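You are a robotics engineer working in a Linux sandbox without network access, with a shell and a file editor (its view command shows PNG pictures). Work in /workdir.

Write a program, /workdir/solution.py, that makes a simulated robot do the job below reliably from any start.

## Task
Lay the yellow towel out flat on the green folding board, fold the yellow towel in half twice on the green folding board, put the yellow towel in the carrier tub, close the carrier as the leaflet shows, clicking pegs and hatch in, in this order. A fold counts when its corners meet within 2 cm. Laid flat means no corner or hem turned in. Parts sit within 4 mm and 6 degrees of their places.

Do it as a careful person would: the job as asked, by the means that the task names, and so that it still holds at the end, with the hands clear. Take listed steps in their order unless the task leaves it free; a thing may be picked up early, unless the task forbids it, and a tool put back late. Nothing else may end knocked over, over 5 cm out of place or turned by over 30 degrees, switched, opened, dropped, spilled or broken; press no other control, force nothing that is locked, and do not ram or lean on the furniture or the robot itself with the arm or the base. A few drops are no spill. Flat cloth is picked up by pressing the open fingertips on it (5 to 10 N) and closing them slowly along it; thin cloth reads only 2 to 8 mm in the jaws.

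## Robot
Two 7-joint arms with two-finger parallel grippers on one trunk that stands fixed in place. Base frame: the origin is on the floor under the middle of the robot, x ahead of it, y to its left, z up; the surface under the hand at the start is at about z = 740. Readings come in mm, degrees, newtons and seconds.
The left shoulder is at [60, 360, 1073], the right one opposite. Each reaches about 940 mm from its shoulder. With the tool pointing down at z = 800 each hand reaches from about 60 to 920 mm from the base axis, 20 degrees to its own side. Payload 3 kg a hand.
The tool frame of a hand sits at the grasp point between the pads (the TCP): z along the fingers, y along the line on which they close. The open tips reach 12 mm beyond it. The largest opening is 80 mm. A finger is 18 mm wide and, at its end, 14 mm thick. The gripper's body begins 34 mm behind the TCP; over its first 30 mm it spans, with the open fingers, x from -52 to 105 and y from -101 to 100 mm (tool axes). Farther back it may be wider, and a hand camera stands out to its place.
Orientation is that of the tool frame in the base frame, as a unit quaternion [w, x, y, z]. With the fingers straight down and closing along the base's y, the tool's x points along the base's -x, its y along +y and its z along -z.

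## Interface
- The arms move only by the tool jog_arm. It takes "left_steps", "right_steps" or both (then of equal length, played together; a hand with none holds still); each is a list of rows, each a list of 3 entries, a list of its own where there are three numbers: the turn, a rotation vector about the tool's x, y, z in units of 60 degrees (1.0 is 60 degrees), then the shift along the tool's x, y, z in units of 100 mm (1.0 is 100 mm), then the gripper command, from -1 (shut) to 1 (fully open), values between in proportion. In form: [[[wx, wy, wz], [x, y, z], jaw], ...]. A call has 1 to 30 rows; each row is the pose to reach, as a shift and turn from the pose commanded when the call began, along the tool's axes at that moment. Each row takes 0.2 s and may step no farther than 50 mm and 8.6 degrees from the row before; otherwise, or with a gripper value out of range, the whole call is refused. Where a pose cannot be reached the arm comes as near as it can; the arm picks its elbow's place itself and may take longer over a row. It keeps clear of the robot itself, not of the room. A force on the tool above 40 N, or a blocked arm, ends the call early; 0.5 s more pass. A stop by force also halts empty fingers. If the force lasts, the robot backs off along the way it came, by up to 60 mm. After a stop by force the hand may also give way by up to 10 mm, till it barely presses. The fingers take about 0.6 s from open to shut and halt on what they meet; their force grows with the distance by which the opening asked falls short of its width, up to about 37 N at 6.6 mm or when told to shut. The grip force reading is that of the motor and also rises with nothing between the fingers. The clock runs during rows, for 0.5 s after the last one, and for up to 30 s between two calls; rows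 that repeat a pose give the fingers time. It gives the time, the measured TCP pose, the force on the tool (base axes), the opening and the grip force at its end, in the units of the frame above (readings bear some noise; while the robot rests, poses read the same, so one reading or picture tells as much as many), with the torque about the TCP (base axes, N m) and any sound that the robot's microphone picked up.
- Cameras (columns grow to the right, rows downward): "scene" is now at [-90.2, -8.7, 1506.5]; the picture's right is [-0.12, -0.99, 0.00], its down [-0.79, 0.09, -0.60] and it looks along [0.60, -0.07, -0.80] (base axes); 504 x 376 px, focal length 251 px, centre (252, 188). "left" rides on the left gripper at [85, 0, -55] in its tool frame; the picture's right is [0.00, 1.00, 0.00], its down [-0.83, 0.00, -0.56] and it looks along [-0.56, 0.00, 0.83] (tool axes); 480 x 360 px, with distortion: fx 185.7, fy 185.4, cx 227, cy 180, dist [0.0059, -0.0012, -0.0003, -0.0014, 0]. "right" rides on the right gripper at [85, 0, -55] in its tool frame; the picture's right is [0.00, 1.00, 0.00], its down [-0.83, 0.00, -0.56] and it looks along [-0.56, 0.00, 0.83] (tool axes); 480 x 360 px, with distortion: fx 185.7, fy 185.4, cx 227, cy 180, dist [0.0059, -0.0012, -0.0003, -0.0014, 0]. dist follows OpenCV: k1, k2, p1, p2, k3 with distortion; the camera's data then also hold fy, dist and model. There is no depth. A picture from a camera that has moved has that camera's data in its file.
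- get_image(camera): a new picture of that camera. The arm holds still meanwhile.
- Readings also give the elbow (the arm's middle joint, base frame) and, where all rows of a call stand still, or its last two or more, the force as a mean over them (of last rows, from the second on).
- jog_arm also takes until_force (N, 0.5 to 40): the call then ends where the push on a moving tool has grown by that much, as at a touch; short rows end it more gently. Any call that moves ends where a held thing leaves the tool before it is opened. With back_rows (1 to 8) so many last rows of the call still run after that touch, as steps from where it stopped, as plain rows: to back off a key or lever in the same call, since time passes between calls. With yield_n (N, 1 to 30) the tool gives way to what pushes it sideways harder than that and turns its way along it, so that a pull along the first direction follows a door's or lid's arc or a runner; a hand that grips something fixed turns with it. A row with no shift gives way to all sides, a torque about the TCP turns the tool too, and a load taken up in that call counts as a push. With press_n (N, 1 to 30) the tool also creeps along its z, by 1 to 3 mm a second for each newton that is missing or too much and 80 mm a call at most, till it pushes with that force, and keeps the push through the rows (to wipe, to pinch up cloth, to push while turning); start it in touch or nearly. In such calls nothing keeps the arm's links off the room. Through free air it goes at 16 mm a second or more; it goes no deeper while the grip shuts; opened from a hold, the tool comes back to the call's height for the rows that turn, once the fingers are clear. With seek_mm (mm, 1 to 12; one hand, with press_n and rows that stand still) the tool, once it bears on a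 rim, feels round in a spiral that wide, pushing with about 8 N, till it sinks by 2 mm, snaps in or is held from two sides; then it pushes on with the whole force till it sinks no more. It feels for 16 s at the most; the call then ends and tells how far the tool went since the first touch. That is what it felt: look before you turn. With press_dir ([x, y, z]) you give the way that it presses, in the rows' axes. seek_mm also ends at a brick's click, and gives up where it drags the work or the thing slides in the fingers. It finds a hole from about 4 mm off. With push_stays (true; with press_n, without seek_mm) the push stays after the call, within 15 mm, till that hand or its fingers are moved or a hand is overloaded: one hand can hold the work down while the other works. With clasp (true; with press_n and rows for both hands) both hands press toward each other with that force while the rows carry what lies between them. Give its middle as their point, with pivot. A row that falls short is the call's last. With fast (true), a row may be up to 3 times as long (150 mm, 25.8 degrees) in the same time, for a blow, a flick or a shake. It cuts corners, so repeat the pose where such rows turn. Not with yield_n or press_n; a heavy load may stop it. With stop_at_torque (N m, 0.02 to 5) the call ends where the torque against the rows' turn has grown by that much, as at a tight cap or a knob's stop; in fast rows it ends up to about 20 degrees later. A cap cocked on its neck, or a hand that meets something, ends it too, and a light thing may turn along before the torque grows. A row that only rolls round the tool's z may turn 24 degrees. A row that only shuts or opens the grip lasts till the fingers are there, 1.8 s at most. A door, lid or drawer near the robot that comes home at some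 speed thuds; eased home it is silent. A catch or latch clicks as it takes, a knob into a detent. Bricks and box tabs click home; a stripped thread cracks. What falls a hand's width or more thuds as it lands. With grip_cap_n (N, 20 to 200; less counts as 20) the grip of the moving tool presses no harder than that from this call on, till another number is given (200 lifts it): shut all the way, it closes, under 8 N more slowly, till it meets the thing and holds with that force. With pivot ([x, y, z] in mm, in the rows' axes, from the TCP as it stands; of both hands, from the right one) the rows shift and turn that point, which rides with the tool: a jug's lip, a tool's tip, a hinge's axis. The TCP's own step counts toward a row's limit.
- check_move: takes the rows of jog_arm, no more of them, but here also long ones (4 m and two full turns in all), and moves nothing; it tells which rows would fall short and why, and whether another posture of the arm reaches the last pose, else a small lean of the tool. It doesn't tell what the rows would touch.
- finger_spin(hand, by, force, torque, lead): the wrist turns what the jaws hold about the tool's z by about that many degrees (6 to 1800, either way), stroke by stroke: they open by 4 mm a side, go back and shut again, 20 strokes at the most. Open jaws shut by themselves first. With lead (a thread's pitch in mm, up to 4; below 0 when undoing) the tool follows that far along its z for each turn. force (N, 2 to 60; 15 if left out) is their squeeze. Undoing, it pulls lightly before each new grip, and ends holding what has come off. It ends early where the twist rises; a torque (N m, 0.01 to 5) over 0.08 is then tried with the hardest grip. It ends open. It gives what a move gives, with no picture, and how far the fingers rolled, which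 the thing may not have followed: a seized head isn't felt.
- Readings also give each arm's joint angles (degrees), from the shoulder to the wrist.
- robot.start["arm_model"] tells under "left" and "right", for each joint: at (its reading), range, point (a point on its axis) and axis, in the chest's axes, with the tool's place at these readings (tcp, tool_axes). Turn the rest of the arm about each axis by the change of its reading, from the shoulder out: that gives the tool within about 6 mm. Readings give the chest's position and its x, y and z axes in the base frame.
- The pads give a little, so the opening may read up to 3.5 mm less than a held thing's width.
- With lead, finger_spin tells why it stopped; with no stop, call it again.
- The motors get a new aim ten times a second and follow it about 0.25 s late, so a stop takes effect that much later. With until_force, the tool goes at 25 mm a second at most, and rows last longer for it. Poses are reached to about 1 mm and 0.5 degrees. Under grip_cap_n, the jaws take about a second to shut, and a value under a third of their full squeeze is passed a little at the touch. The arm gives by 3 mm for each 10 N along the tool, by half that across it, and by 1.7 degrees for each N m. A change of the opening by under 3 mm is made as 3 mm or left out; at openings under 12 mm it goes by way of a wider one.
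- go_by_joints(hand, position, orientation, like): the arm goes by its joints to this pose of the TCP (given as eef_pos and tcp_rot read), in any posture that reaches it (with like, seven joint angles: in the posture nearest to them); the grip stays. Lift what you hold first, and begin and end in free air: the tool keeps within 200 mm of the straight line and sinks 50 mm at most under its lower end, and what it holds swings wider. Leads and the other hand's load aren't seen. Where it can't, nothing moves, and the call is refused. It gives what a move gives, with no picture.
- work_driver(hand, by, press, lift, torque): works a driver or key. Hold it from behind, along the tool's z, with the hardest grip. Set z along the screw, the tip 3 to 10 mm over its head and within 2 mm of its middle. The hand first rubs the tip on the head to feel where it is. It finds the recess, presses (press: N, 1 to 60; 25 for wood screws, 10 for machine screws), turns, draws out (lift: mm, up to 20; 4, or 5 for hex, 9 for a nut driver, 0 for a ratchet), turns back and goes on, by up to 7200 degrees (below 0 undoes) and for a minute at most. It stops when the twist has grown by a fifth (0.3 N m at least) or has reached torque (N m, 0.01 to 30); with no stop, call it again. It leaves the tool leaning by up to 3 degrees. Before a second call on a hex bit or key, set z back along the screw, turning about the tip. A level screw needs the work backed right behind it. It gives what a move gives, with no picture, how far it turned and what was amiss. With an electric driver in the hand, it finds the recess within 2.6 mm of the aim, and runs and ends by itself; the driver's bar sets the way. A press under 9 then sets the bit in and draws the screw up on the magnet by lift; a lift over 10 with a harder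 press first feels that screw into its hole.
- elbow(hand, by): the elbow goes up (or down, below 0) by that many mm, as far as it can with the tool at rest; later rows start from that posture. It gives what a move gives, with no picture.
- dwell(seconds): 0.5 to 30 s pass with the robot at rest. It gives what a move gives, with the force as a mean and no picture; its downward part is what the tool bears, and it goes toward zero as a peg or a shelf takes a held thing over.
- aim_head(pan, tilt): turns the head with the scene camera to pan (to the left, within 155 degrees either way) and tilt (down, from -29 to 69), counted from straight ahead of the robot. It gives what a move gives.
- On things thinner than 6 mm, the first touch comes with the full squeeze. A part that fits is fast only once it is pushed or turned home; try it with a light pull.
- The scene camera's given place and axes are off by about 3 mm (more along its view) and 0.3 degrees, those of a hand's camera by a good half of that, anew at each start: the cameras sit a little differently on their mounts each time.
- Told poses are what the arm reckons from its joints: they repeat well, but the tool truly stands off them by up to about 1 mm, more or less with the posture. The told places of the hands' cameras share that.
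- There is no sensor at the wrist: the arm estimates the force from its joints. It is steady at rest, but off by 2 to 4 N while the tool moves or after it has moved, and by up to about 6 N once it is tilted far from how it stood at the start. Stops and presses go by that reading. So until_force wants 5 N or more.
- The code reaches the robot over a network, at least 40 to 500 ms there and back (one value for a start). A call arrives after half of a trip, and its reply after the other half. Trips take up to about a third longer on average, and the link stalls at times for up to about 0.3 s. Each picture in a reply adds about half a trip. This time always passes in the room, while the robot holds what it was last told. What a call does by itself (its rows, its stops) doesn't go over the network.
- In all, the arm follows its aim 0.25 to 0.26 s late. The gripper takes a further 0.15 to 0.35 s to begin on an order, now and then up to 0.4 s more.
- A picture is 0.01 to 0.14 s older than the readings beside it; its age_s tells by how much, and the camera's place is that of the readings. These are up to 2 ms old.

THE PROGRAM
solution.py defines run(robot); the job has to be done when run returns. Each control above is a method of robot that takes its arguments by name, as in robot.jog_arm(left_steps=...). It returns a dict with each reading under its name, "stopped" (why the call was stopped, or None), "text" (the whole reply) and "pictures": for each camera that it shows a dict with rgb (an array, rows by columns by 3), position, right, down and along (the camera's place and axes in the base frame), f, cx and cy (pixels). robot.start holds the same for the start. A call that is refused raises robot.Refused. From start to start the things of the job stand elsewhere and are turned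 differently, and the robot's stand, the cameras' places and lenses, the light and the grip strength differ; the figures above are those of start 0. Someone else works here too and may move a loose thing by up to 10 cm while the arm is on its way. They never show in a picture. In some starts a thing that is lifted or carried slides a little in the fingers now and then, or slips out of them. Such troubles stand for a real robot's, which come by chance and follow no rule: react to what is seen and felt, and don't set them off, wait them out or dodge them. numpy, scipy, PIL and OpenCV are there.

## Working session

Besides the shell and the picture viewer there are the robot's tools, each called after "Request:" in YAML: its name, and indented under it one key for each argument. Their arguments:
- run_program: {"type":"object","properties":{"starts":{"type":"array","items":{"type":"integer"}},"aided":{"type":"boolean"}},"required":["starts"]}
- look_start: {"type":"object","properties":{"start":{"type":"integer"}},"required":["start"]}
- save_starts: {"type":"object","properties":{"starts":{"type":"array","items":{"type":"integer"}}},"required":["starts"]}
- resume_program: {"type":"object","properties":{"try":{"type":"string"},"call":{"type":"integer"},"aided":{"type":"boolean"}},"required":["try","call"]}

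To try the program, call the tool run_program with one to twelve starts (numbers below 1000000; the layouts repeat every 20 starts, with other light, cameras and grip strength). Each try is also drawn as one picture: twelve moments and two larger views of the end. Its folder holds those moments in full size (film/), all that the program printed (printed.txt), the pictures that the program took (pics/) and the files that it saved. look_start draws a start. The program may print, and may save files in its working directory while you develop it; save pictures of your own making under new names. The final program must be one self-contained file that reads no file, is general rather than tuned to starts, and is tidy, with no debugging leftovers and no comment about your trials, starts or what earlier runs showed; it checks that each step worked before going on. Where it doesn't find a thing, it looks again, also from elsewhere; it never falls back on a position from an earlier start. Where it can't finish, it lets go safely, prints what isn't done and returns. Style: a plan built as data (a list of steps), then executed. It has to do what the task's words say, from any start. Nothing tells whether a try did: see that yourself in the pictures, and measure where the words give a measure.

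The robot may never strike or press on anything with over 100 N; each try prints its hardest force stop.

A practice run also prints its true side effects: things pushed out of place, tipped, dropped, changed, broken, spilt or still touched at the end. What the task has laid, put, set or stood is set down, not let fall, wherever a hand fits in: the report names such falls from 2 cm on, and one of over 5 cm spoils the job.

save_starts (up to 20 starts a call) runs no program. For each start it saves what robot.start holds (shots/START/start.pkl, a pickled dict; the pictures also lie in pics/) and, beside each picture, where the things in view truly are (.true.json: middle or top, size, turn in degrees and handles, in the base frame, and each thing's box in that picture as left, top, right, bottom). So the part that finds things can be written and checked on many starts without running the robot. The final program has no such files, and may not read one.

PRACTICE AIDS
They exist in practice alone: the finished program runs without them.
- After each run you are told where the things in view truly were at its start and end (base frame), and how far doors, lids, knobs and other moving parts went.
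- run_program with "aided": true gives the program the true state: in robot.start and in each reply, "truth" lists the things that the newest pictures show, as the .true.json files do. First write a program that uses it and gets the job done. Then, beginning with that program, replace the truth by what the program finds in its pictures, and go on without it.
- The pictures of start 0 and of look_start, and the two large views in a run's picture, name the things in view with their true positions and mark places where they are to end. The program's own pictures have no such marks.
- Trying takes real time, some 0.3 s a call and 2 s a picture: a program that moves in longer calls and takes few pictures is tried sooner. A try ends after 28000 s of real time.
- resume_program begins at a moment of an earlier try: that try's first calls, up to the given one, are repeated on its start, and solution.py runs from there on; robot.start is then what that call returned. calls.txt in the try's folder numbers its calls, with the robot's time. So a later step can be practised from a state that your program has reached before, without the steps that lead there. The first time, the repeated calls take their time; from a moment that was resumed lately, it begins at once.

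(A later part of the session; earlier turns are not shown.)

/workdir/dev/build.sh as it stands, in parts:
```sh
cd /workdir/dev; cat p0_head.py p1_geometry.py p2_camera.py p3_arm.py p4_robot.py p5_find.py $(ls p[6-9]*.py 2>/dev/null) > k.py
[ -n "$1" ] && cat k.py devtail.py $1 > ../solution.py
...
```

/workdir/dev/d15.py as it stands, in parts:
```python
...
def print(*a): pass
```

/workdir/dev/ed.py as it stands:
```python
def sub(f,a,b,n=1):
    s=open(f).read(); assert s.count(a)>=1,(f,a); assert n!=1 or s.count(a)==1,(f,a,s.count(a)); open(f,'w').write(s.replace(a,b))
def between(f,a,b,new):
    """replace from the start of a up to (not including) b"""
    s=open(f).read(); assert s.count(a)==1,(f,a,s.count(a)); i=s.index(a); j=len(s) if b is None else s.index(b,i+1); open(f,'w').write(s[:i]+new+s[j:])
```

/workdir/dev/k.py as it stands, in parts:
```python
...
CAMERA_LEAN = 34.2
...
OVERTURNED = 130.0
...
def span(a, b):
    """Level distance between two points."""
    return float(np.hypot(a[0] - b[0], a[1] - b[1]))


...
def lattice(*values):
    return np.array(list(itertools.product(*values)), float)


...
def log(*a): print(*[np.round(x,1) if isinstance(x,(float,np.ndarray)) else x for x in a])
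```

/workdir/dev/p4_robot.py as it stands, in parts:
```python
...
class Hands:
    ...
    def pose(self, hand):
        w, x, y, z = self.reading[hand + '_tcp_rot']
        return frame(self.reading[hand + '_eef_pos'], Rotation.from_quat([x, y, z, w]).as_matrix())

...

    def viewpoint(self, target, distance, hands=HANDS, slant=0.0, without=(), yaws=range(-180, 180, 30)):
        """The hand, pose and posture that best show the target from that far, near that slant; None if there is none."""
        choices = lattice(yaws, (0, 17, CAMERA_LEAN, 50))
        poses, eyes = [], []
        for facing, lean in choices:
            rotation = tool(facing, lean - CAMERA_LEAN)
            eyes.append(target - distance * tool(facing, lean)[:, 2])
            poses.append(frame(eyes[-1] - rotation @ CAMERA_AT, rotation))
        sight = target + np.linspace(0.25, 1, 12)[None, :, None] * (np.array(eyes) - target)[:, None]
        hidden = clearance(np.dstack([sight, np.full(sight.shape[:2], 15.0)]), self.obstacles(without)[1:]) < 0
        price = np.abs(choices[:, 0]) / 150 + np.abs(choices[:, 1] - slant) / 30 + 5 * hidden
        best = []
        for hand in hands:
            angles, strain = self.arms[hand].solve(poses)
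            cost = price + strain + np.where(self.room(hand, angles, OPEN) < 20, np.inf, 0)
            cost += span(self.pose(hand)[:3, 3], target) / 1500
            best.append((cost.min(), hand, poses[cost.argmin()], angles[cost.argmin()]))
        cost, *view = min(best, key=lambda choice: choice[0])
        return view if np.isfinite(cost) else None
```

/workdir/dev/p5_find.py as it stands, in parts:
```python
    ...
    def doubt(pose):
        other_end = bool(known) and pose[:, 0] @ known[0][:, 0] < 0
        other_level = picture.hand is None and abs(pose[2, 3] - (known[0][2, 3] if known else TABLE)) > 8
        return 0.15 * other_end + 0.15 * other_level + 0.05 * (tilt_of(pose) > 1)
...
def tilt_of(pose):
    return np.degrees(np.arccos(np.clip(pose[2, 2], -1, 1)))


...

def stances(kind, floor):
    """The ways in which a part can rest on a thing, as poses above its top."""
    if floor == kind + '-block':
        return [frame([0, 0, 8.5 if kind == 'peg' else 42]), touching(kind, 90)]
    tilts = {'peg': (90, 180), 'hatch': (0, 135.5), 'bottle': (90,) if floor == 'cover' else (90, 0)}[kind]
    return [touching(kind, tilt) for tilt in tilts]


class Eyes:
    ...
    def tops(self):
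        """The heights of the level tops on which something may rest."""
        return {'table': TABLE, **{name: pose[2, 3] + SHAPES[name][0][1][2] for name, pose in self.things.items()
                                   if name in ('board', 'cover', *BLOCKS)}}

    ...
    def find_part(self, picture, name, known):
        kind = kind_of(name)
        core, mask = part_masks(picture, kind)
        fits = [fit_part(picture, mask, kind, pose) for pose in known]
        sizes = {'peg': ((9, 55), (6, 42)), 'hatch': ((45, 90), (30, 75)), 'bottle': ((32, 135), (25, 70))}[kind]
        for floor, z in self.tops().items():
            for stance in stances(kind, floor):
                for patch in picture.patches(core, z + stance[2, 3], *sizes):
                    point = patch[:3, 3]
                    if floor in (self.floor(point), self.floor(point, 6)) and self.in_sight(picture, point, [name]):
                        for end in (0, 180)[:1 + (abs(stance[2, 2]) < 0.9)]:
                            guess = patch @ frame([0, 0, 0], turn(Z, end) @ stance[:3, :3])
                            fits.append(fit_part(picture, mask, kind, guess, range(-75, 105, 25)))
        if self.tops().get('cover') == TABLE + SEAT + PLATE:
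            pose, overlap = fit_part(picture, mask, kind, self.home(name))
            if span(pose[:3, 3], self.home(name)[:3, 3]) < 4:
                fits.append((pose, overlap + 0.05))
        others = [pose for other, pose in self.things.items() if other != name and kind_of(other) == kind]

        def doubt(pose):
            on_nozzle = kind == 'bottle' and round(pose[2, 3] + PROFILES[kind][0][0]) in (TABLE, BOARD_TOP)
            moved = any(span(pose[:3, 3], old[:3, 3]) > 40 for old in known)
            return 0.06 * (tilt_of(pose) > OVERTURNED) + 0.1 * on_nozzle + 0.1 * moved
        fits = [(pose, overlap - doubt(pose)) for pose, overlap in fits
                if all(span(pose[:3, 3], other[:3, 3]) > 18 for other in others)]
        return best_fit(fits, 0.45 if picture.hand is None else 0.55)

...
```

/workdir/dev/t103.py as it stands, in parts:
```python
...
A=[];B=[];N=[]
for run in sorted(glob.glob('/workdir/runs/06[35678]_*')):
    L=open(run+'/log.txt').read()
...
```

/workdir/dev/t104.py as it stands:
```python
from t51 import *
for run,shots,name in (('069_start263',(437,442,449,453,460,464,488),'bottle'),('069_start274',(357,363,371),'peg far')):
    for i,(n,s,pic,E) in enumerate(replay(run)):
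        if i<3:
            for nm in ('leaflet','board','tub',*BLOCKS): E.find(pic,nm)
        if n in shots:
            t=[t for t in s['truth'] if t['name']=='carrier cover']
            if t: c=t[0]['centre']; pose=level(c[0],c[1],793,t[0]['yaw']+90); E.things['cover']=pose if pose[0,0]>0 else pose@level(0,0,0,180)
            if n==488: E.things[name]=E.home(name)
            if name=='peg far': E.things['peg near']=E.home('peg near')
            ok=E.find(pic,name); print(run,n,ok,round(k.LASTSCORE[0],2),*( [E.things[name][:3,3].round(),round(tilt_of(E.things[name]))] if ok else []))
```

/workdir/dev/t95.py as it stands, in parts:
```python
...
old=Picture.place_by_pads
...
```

```bash
cd /workdir/dev; cat > /tmp/e.py <<'E'
from ed import *
between('p5_find.py','''            on_nozzle = kind''','''        fits = [(pose, overlap - doubt(pose))''','''            moved = any(span(pose[:3, 3], old[:3, 3]) > 40 for old in known)
            return 0.06 * (tilt_of(pose) > OVERTURNED) + 0.1 * moved
''')
sub('p5_find.py','''def stances(kind, floor):
    """The ways in which a part can rest on a thing, as poses above its top."""
''','''def stances(kind, floor, close=False):
    """The ways in which a part can rest on a thing, as poses above its top; some can only be told from close by."""
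''')
sub('p5_find.py',"""'bottle': (90,) if floor == 'cover' else (90, 0)}""","""'bottle': (90, 0) if close and floor != 'cover' else (90,)}""")
sub('p5_find.py','''        for floor, z in self.tops().items():
            for stance in stances(kind, floor):
''','''        close = any(np.linalg.norm(pose[:3, 3] - picture.position) < 220 for pose in known)
        for floor, z in self.tops().items():
            for stance in stances(kind, floor, close):
''')
sub('p4_robot.py','''"""The hand, pose and posture that best show the target from that far, near that slant; None if there is none."""''','''"""The hand, pose and posture that best show the target from that far, near that slant, or None."""''')
sub('p4_robot.py','''hands=HANDS, slant=0.0, without=(), yaws=range(-180, 180, 30)):''','''hands, slant, without):''')
sub('p4_robot.py','''choices = lattice(yaws, (0, 17, CAMERA_LEAN, 50))''','''choices = lattice(range(-180, 180, 30), (0, 17, CAMERA_LEAN, 50))''')
E
PYTHONPATH=. python3 /tmp/e.py; sh build.sh; python3 rp.py 070_start286 0 13 leaflet board tub cover peg-block bottle-block bottle | grep "bottle " | cut -c1-70|head -3; python3 t104.py | head -7; sed -i "s/06\[35678\]_/06[89]_/" t103.py; python3 t103.py | cut -c1-200 | tail -22; grep -v "^ *log(" p4_robot.py
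```

```text
5 scene bottle True 0.52 ([761.9, 33.6, 757.0], np.float64(30.8), 'up'
8 left bottle False -0.09 ([761.9, 33.6, 757.0], np.float64(30.8), 'up
12 right bottle False 0.54 ([761.9, 33.6, 757.0], np.float64(30.8), 'u
069_start263 437 True 0.58 [754. -95. 757.] 90
069_start263 442 True 0.8 [699. -91. 800.] 0
069_start263 449 True 0.91 [699. -92. 800.] 0
069_start263 453 True 0.81 [699. -92. 800.] 0
069_start263 460 True 0.83 [699. -91. 800.] 0
069_start263 464 True 0.89 [700. -92. 800.] 0
069_start263 488 False 0.49
068_start253 [-4, 6, 2, 14, -1, 2, 14.1] [6, 3, 12, 8, -6, 10, 18.1] | 0.0 10.1 0.0 12.2 |  6.9 12.8 miss [0.7,2.2,0.]  [2.4,17.4,0.]
068_start261 [4, 9, 0, 4, 1, -3, 12.4] [11, -1, 3, 7, -5, 6, 17.5] | 0.0 9.3 0.0 11.8 |  7.6 12.5 miss [-2.,3.1,0.]  [2.1,16.8,0.]
069_start265 [-1, 12, 4, 15, -2, 7, 15.5] [16, 3, 22, 3, 11, 6, 22.2] | 0.0 9.3 0.0 12.1 |  7.4 8.2 miss [0.9,-2.5,0.]  [3.1,13.6,0.]
069_start271 [4, 9, 7, 8, 4, 2, 10.6] [22, 9, 26, 9, 18, 12, 27.5] | 0.0 10.1 0.0 11.4 |  8.5 9.1 miss [-3.8,2.6,0.]  [4.3,17.2,0.]
069_start273 [-3, 8, 1, 16, 3, 5, 16.0] [9, 1, 13, 3, 3, -3, 13.3] | 0.0 9.9 0.0 11.9 |  6.5 9.7 miss [-6.6,-1.8,0.]  [2.3,11.3,0.]
069_start274 [-3, 12, 2, 12, 4, 7, 12.4] [14, 1, 15, -7, 11, -9, 16.6] | 0.0 9.5 0.0 11.8 |  6.7 4.4 miss [-7.2,-4.8,0.]  [-0.9,18.5,0.]
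24
before [-0.3  8.5  1.8 10.8 -0.5  3.1 12. ] [2.8 2.6 2.6 3.  3.5 3.3 2.3]
after [11.2  0.8 12.5  3.8  4.2  5.  15.3] [4.4 2.5 5.4 3.6 6.4 4.7 4.1]
change (board axes) [-0.5  2.7 -5.6  1.8 -4.5  1.1] [3.3 2.9 4.2 4.4 4.8 4.6]
after (board axes) [-0.8 11.2 -3.8 12.5 -5.   4.2] [2.5 4.4 3.6 5.4 4.7 6.4]
none 12.0 [16. 16. 18.] 15.3 [17. 17. 18. 22. 24. 28.]
top -2y 11.3 [14. 14. 16.] 14.9 [16. 18. 19. 20. 22. 26.]
top -3y 11.4 [14. 15. 15.] 15.0 [17. 18. 19. 20. 21. 25.]
top+2x 12.3 [16. 16. 18.] 15.0 [17. 17. 18. 22. 24. 27.]
top+3x 12.5 [16. 17. 19.] 14.9 [16. 18. 18. 22. 24. 27.]
top+4x 12.9 [17. 17. 19.] 14.9 [17. 18. 19. 22. 24. 26.]
top+3x-2y 11.8 [15. 15. 17.] 14.5 [16. 18. 18. 20. 22. 25.]
UL-2 11.5 [14. 14. 16.] 15.0 [16. 19. 20. 20. 22. 26.]
UL-2,top0 12.3 [16. 16. 18.] 15.3 [17. 17. 20. 22. 24. 28.]
TLx+2 12.0 [16. 16. 18.] 15.6 [17. 18. 18. 22. 24. 28.]
TLx-2 12.0 [16. 16. 18.] 15.1 [17. 17. 18. 22. 24. 28.]
# ---------------------------------------------------------------- moving

class Hands:
    """The two arms, moved in absolute poses and kept clear of the known things."""

    def __init__(self, robot):
        self.robot = robot
        self.reading = robot.start
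        chest = frame(self.reading['chest position'], np.array(self.reading['chest axes'], float).T)
        self.arms = {hand: Arm(self.reading['arm_model'][hand], chest) for hand in HANDS}
        self.grip = dict.fromkeys(HANDS, OPEN)
        self.load = dict.fromkeys(HANDS, NO_LOAD)
        self.things = {}
        self.heard = ''
        self.chance = np.random.default_rng(0)

    def pose(self, hand):
        w, x, y, z = self.reading[hand + '_tcp_rot']
        return frame(self.reading[hand + '_eef_pos'], Rotation.from_quat([x, y, z, w]).as_matrix())

    def angles(self, hand):
        return np.array(self.reading[hand + '_joint angles'], float)

    def opening(self, hand):
        return self.reading[hand + '_opening']

    def force(self, hand):
        return np.array(self.reading[hand + '_contact_force'], float)

    def forget(self, sound):
        self.heard = self.heard.replace(sound, '')

    def free(self):
        return [hand for hand in HANDS if not len(self.load[hand])]

    def obstacles(self, without=(), widen=0.0):
        """The table, then the things; those may be widened to the sides."""
        boxes = [box(frame([0, 0, TABLE]), (230, -1500, -100), (1500, 1500, 0))]
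        for name, pose in self.things.items():
            if name not in without:
                more = widen * (np.abs(pose[2, :3]) < 0.7)
                boxes += [box(pose, low - more, high + more) for low, high in SHAPES[kind_of(name)]]
        return boxes

    def room(self, hand, angles, opening, without=(), load=None, margin=0.0):
        """Least distance of arm, hand and load from the obstacles, for each posture."""
        poses, links = self.arms[hand].links(angles)
        balls = np.vstack([hand_balls(opening, margin), self.load[hand] if load is None else load])
        return clearance(np.concatenate([posed(balls, poses), links], 1), self.obstacles(without))

    def rate(self, hand, courses, opening, without=()):
        """How awkward and how tight each course of poses is for the empty hand, and the posture to begin it in."""
        courses = np.asarray(courses)
        first, costs = self.arms[hand].postures(courses[:, 0])
        usable = np.flatnonzero(np.isfinite(costs))
        angles, room = first[usable], np.inf
        for poses in courses[usable % len(courses)].transpose(1, 0, 2, 3):
            angles, strain = self.arms[hand].refine(poses, angles)
            costs[usable] = np.maximum(costs[usable], strain)
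            room = np.minimum(room, self.room(hand, angles, opening, without, NO_LOAD, 16))
        costs[usable] += np.where(room < -14.5, np.inf, np.clip(-room, 0, None) ** 2 / 100)
        return easiest(first, costs)[::-1]

    def choose(self, hands, courses, opening, prices=0.0):
        """The best of some courses: the hand, the course's number and the posture to begin it in."""
        rated = {hand: self.rate(hand, courses, opening) for hand in hands}
        cost, hand, number = min((cost, hand, number) for hand in hands
                                 for number, cost in enumerate(rated[hand][0] + prices))
        if cost > 1.5: log('CHOOSE', hand, number, cost)
        if not np.isfinite(cost):
            raise Trouble(f'there is no room to work at {courses[0][0][:3, 3].round()}')
        return hand, number, rated[hand][1][number]

    def follow(self, paths, **options):
        """Play rows of (pose, opening) for one or both hands; tells why it stopped, if it did."""
        count = len(next(iter(paths.values())))
        origins = {hand: self.pose(hand) for hand in paths}
        for first in range(0, count, 30):
            steps = {}
            for hand, path in paths.items():
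                rows = path[first:first + 30]
                local = np.linalg.inv(origins[hand]) @ np.array([pose for pose, _ in rows])
                turns = np.degrees(Rotation.from_matrix(local[:, :3, :3]).as_rotvec()) / 60
                steps[hand + '_steps'] = [[spin.tolist(), (pose[:3, 3] / 100).tolist(), 2 * float(opening) / OPEN - 1]
                                          for spin, pose, (_, opening) in zip(turns, local, rows)]
                origins[hand], self.grip[hand] = rows[-1]
            self.reading = self.robot.jog_arm(**steps, **options)
            self.heard += str(self.reading.get('heard') or '')
            if self.reading['stopped']:
                return self.reading['stopped']
        return None

    def through(self, ways, step=40.0, opening=None, hold=0, **options):
        """Go along straight lines through lists of poses, the hands keeping pace."""
        here = {hand: self.pose(hand) for hand in ways}
        paths = {hand: [] for hand in ways}
        for goals in zip(*ways.values()):
            legs = list(zip(ways, goals))
            count = int(max(max(np.linalg.norm(goal[:3, 3] - here[hand][:3, 3]) / step,
                                angle_between(here[hand], goal) / 8) for hand, goal in legs)) + 1
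            for hand, goal in legs:
                grip = self.grip[hand] if opening is None else opening
                paths[hand] += [(blend(here[hand], goal, (row + 1) / count), grip) for row in range(count)]
                here[hand] = goal
        return self.follow({hand: path + path[-1:] * hold for hand, path in paths.items()}, **options)

    def move(self, hand, *poses, within=6.0, **options):
        """Go through the poses; being stopped on the way or falling short is trouble."""
        stopped = self.through({hand: poses}, **options)
        if stopped or np.linalg.norm((self.pose(hand) - poses[-1])[:3, 3]) > within:
            raise Trouble(f"the {hand} hand was {stopped or 'at the end of its reach'}")

    def jaws(self, hands, *openings, **options):
        return self.follow({hand: [(self.pose(hand), opening) for opening in openings] for hand in hands}, **options)

    def swing(self, hand, pose, angles, halvings=3):
        """Go by the joints to a pose in a given posture; in two halves where the way bends much or is refused."""
        postures = np.linspace(self.angles(hand), angles, 9)
        path = self.arms[hand].forward(postures)[0]
        bow = path[:, :3, 3] - np.linspace(path[0], path[-1], 9)[:, :3, 3]
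        if not halvings or np.linalg.norm(bow, axis=1).max() < 190 and path[:, 2, 3].min() > path[::8, 2, 3].min() - 40:
            x, y, z, w = Rotation.from_matrix(pose[:3, :3]).as_quat()
            try:
                self.reading = self.robot.go_by_joints(hand=hand, position=pose[:3, 3].tolist(),
                                                       orientation=[w, x, y, z], like=angles.tolist())
                if self.reading['stopped']:
                    raise Trouble(f"the {hand} hand was {self.reading['stopped']}")
                return
            except self.robot.Refused:
                if not halvings:
                    raise
        self.swing(hand, path[4], postures[4], halvings - 1)
        self.swing(hand, pose, angles, halvings - 1)

    def rises(self, hand, pose, posture):
        """The free ways up from a pose, each with its price and last posture; a cramped arm may tilt and reach out."""
        arm, found = self.arms[hand], []
        out = unit(at_height(pose[:3, 3] - arm.points[0], 0))
        least = min(self.room(hand, posture[None], self.grip[hand])[0], 5) - 2
        for tilt, bend in ((0, np.inf), (0.2, np.inf), (0.12, 45)):
            way, angles, worst = [pose], posture[None], 0.0
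            for lift in np.arange(0, max(1100 - pose[2, 3], 1), 17.0):
                drift = max(lift - bend, 0)
                if lift:
                    way = way + [frame(pose[:3, 3] + lift * Z + drift * out,
                                       turn(np.cross(out, Z), tilt * lift + 0.15 * drift) @ pose[:3, :3])]
                    angles, (strain,) = arm.refine(way[-1][None], angles, 6)
                    worst = max(worst, min(strain, 20))
                    if worst > 6 and lift > 35 or self.room(hand, angles, self.grip[hand])[0] < least:
                        break
                if not tilt or drift or lift and np.isinf(bend):
                    price = lift + 4 * max(CRUISE - way[-1][2, 3], 0) + 20 * worst + 60 * (tilt > 0) + 25 * (drift > 0)
                    found.append((price, way, angles[0]))
            if lift > 120:
                break
        return found

    def clear(self, hand, first, vias, last, gain, count):
        """Those postures by way of which a swing keeps clear, gaining so much room for each mm away from its ends."""
        angles = np.concatenate([np.linspace(first, vias, count, axis=1), np.linspace(vias, last, count, axis=1)], 1)
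        room = self.room(hand, angles.reshape(-1, 7), self.grip[hand]).reshape(-1, 2 * count)
        places = self.arms[hand].forward(angles.reshape(-1, 7))[0][:, :3, 3].reshape(-1, 2 * count, 3)
        need = np.minimum(*(room[:, [end]] + gain * np.linalg.norm(places - places[:, [end]], axis=2)
                            for end in (0, -1)))
        return vias[(room >= np.clip(need - 4, 4, 30)).all(1)]

    def route(self, hand, goal, angles, scatter, gain):
        """A short, clear swing to above a goal: the way up, a posture in between, the way down and its first posture.

        The posture on the way is picked from some that scatter by so many degrees about the direct swing.
        """
        arm = self.arms[hand]
        pairs = sorted(itertools.product(self.rises(hand, self.pose(hand), self.angles(hand))[::2],
                                         self.rises(hand, goal, angles)), key=lambda pair: pair[0][0] + pair[1][0])
        for (_, up, first), (_, down, last) in pairs[:5] if scatter else pairs:
            vias = (first + last)[None] / 2
            if scatter:
                vias = first + self.chance.uniform(0.2, 1, (400, 1)) * (last - first)
                vias += self.chance.normal(0, scatter, vias.shape)
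                places = arm.forward(vias)[0][:, :3, 3]
                detours = sum(np.linalg.norm(places - way[-1][:3, 3], axis=1) for way in (up, down))
                usable = (places[:, 0] > 300) & (np.abs(places[:, 2] - 1100) < 190) & (arm.strain(vias)[0] < 2.5)
                vias = vias[[number for number in detours.argsort() if usable[number]]]
            for count in (12, 80):
                vias = self.clear(hand, first, vias, last, gain, count)[:25] if len(vias) else vias
            if len(vias):
                return up, vias[0], down[::-1], last
        return None

    def climb(self, hand, way, **options):
        """Go up or down a way; slowly where it bends, as a quick arm cuts corners."""
        if span(way[0][:3, 3], way[-1][:3, 3]) > 1:
            self.move(hand, *way[1:], step=9, **options)
        elif way[1:]:
            self.move(hand, way[-1], step=34, **options)

    def cross(self, hand, goal, angles, scatter, gain):
        """Go up, across by the joints, and down to a pose; tells whether there was a way."""
        route = self.route(hand, goal, angles, scatter, gain)
        if not route:
            return False
        up, via, down, last = route
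        if gain < 0.2: log('   gain', gain * 100)
        self.climb(hand, up, within=40)
        try:
            if scatter:
                self.swing(hand, self.arms[hand].forward(via[None])[0][0], via)
            self.swing(hand, down[0], last)
        except self.robot.Refused:
            return False
        self.climb(hand, down)
        return True

    def lift_off(self):
        """Raise the hands that are down among the things."""
        for hand in HANDS:
            if self.pose(hand)[2, 3] < CRUISE:
                self.through({hand: [shifted(self.pose(hand), 30 * Z)]}, step=10)

    def rest_pose(self, hand):
        return frame([160, 960 * SIDE[hand], 1080], tool(80 * SIDE[hand]))

    def park(self, hand):
        if np.linalg.norm(self.pose(hand)[:3, 3] - self.rest_pose(hand)[:3, 3]) > 20:
            self.travel(hand, self.rest_pose(hand), alone=False)

    def reach(self, hand, goal, angles, gains=(0.25, 0.1, 0)):
        """Cross to a pose by the roomiest way that is found; tells whether there was one."""
        return any(self.cross(hand, goal, angles, scatter, gain) for gain in gains for scatter in (0, 15, 25, 35))

    def travel(self, hand, goal, angles=None, opening=None, alone=True):
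        """Go through free air to a pose, if need be by way of a place above the table."""
        if alone:
            self.park(OTHER[hand])
        if opening is not None and abs(opening - self.grip[hand]) > 1:
            self.jaws([hand], opening)
        if angles is None:
            angles = self.arms[hand].solve([goal])[0][0]
        high = frame([560, 360 * SIDE[hand], 1120], tool(0))
        if not (self.reach(hand, goal, angles, (0.25, 0.1))
                or self.reach(hand, high, self.arms[hand].solve([high])[0][0]) and self.reach(hand, goal, angles)):
            raise Trouble(f'the {hand} hand finds no way to {goal[:3, 3].round()}')

    def viewpoint(self, target, distance, hands, slant, without):
        """The hand, pose and posture that best show the target from that far, near that slant, or None."""
        choices = lattice(range(-180, 180, 30), (0, 17, CAMERA_LEAN, 50))
        poses, eyes = [], []
        for facing, lean in choices:
            rotation = tool(facing, lean - CAMERA_LEAN)
            eyes.append(target - distance * tool(facing, lean)[:, 2])
            poses.append(frame(eyes[-1] - rotation @ CAMERA_AT, rotation))
        sight = target + np.linspace(0.25, 1, 12)[None, :, None] * (np.array(eyes) - target)[:, None]
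        hidden = clearance(np.dstack([sight, np.full(sight.shape[:2], 15.0)]), self.obstacles(without)[1:]) < 0
        price = np.abs(choices[:, 0]) / 150 + np.abs(choices[:, 1] - slant) / 30 + 5 * hidden
        best = []
        for hand in hands:
            angles, strain = self.arms[hand].solve(poses)
            cost = price + strain + np.where(self.room(hand, angles, OPEN) < 20, np.inf, 0)
            cost += span(self.pose(hand)[:3, 3], target) / 1500
            best.append((cost.min(), hand, poses[cost.argmin()], angles[cost.argmin()]))
        cost, *view = min(best, key=lambda choice: choice[0])
        return view if np.isfinite(cost) else None
```

```bash
cd /workdir/dev; cat > t105.py <<'E'
import glob,re,numpy as np
A=[];B=[];R=[]
for run in sorted(glob.glob('/workdir/runs/06[356789]_*')):
    L=open(run+'/log.txt').read()
    if '== put the towel in' not in L: continue
    S=L.split('== put the towel in')[-1].split('== set the cover')[0]
    T=re.findall(r'TRUE4 BL \[.*?\] TL \[(.*?)\] TR \[(.*?)\] BR \[(.*?)\] GAP ([\d.]+)',S)
    f=lambda t: np.array([[int(x) for x in c.split(',')][:2] for c in t[:3]]).ravel().tolist()
    A.append(f(T[0])); B.append(f(T[-1])); R.append(run[-12:])
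A=np.array(A,float);B=np.array(B,float)
Bq=np.stack([B[:,1],B[:,0],B[:,3],B[:,2],B[:,5],B[:,4]],1)*[-1,1,-1,1,-1,1]
old=np.array([r<'069' for r in R]); A[old,2::2]+=2; Bq[old,2::2]+=2
print(len(A),A.mean(0).round(1),Bq.mean(0).round(1),Bq.std(0).round(1))
def P(v): return np.concatenate([np.zeros((len(v),1,2)),v.reshape(-1,3,2)],1)
def gap(v): p=P(v); return np.linalg.norm(p[:,:,None]-p[:,None],axis=3).max((1,2))
def pairs(v): p=P(v); return np.linalg.norm(p-np.roll(p,1,1),axis=2).max(1)
for du in (0,-1,-2,-3):
  for da in (0,-2,-3,-4):
    for dx in (0,2):
      d=np.array([0,du,dx,da,dx,da+du]); ga,gb,pb=gap(A+d),gap(Bq+d),pairs(Bq+d)
      soft=lambda g:(1/(1+np.exp(-(g-20)/1.2))).mean()*100
      print(du,da,dx,'board %.1f %.1f%%'%(ga.mean(),soft(ga)),'tub %.1f %.1f%%'%(gb.mean(),soft(gb)),'pairs %.1f %.1f%%'%(pb.mean(),soft(pb)))
for r,a,b,g in zip(R,A,Bq,gap(Bq)):
    if g>19: print(r,a.astype(int),(b-a).astype(int),round(g))
E
python3 t105.py
```

```text
60 [-0.6  8.7  1.6 10.3 -0.3  3.1] [-0.8 10.7 -2.7 10.9 -3.2  3.4] [2.2 3.7 3.4 5.2 4.9 6.3]
0 0 0 board 11.9 2.1% tub 14.6 9.7% pairs 12.7 6.2%
0 0 2 board 12.2 2.5% tub 14.4 9.8% pairs 12.8 6.4%
0 -2 0 board 11.4 0.8% tub 14.3 8.7% pairs 12.7 5.8%
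0 -2 2 board 11.5 1.0% tub 14.2 8.6% pairs 12.8 6.1%
0 -3 0 board 11.4 0.5% tub 14.4 8.8% pairs 12.8 5.5%
0 -3 2 board 11.6 0.6% tub 14.3 8.6% pairs 12.8 5.9%
0 -4 0 board 11.7 0.5% tub 14.7 9.9% pairs 12.9 5.3%
0 -4 2 board 11.9 0.5% tub 14.6 9.4% pairs 12.8 5.7%
-1 0 0 board 11.9 2.0% tub 14.5 10.1% pairs 12.6 6.1%
-1 0 2 board 12.2 2.4% tub 14.4 10.3% pairs 12.6 6.3%
-1 -2 0 board 11.4 0.8% tub 14.2 9.0% pairs 12.6 5.6%
-1 -2 2 board 11.5 1.0% tub 14.1 9.0% pairs 12.6 6.0%
-1 -3 0 board 11.4 0.5% tub 14.4 9.0% pairs 12.6 5.3%
-1 -3 2 board 11.6 0.6% tub 14.2 8.8% pairs 12.6 5.8%
-1 -4 0 board 11.7 0.5% tub 14.6 9.8% pairs 12.7 5.1%
-1 -4 2 board 11.9 0.5% tub 14.5 9.2% pairs 12.7 5.5%
-2 0 0 board 12.0 2.0% tub 14.5 10.7% pairs 12.7 6.2%
-2 0 2 board 12.4 2.3% tub 14.3 10.9% pairs 12.7 6.5%
-2 -2 0 board 11.6 0.8% tub 14.3 9.5% pairs 12.7 5.6%
-2 -2 2 board 11.8 1.0% tub 14.2 9.5% pairs 12.7 6.1%
-2 -3 0 board 11.6 0.6% tub 14.4 9.5% pairs 12.7 5.4%
-2 -3 2 board 11.8 0.7% tub 14.3 9.3% pairs 12.7 5.8%
-2 -4 0 board 11.9 0.5% tub 14.7 10.2% pairs 12.8 5.2%
-2 -4 2 board 12.1 0.5% tub 14.5 9.6% pairs 12.8 5.6%
-3 0 0 board 12.4 2.1% tub 14.6 11.4% pairs 12.9 6.5%
-3 0 2 board 12.7 2.4% tub 14.5 11.8% pairs 13.0 6.8%
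-3 -2 0 board 11.9 1.0% tub 14.5 10.2% pairs 12.9 5.9%
-3 -2 2 board 12.2 1.1% tub 14.4 10.3% pairs 13.0 6.3%
-3 -3 0 board 12.1 0.7% tub 14.6 10.4% pairs 13.0 5.8%
-3 -3 2 board 12.3 0.8% tub 14.5 10.1% pairs 13.0 6.1%
-3 -4 0 board 12.3 0.7% tub 14.8 11.0% pairs 13.0 5.7%
-3 -4 2 board 12.5 0.7% tub 14.7 10.4% pairs 13.0 5.9%
063_start133 [-2 12  1 21 -1 16] [ 0  1  2 -1  7 -1] 20
065_start238 [-5  6 -4 15 -4  2] [  3  -1  -1  -4  -4 -11] 20
066_start247 [ 5 14  7 14 10 14] [-5  3 -5  4  1  6] 23
068_start252 [ 5 12  4 18 -3  9] [-2  9 -5  6  1  7] 24
069_start265 [-1 12  4 15 -2  7] [-2  4 -7  7 -4  4] 22
069_start271 [4 9 7 8 4 2] [-13  13 -16  18 -16  16] 28
```

```bash
cd /workdir/dev; python3 strip.py; python3 -m py_compile ../solution.py && echo ok; cp ../solution.py ../final_v2.py
```

```text
lines 2100 long 0 max 120
ok
```

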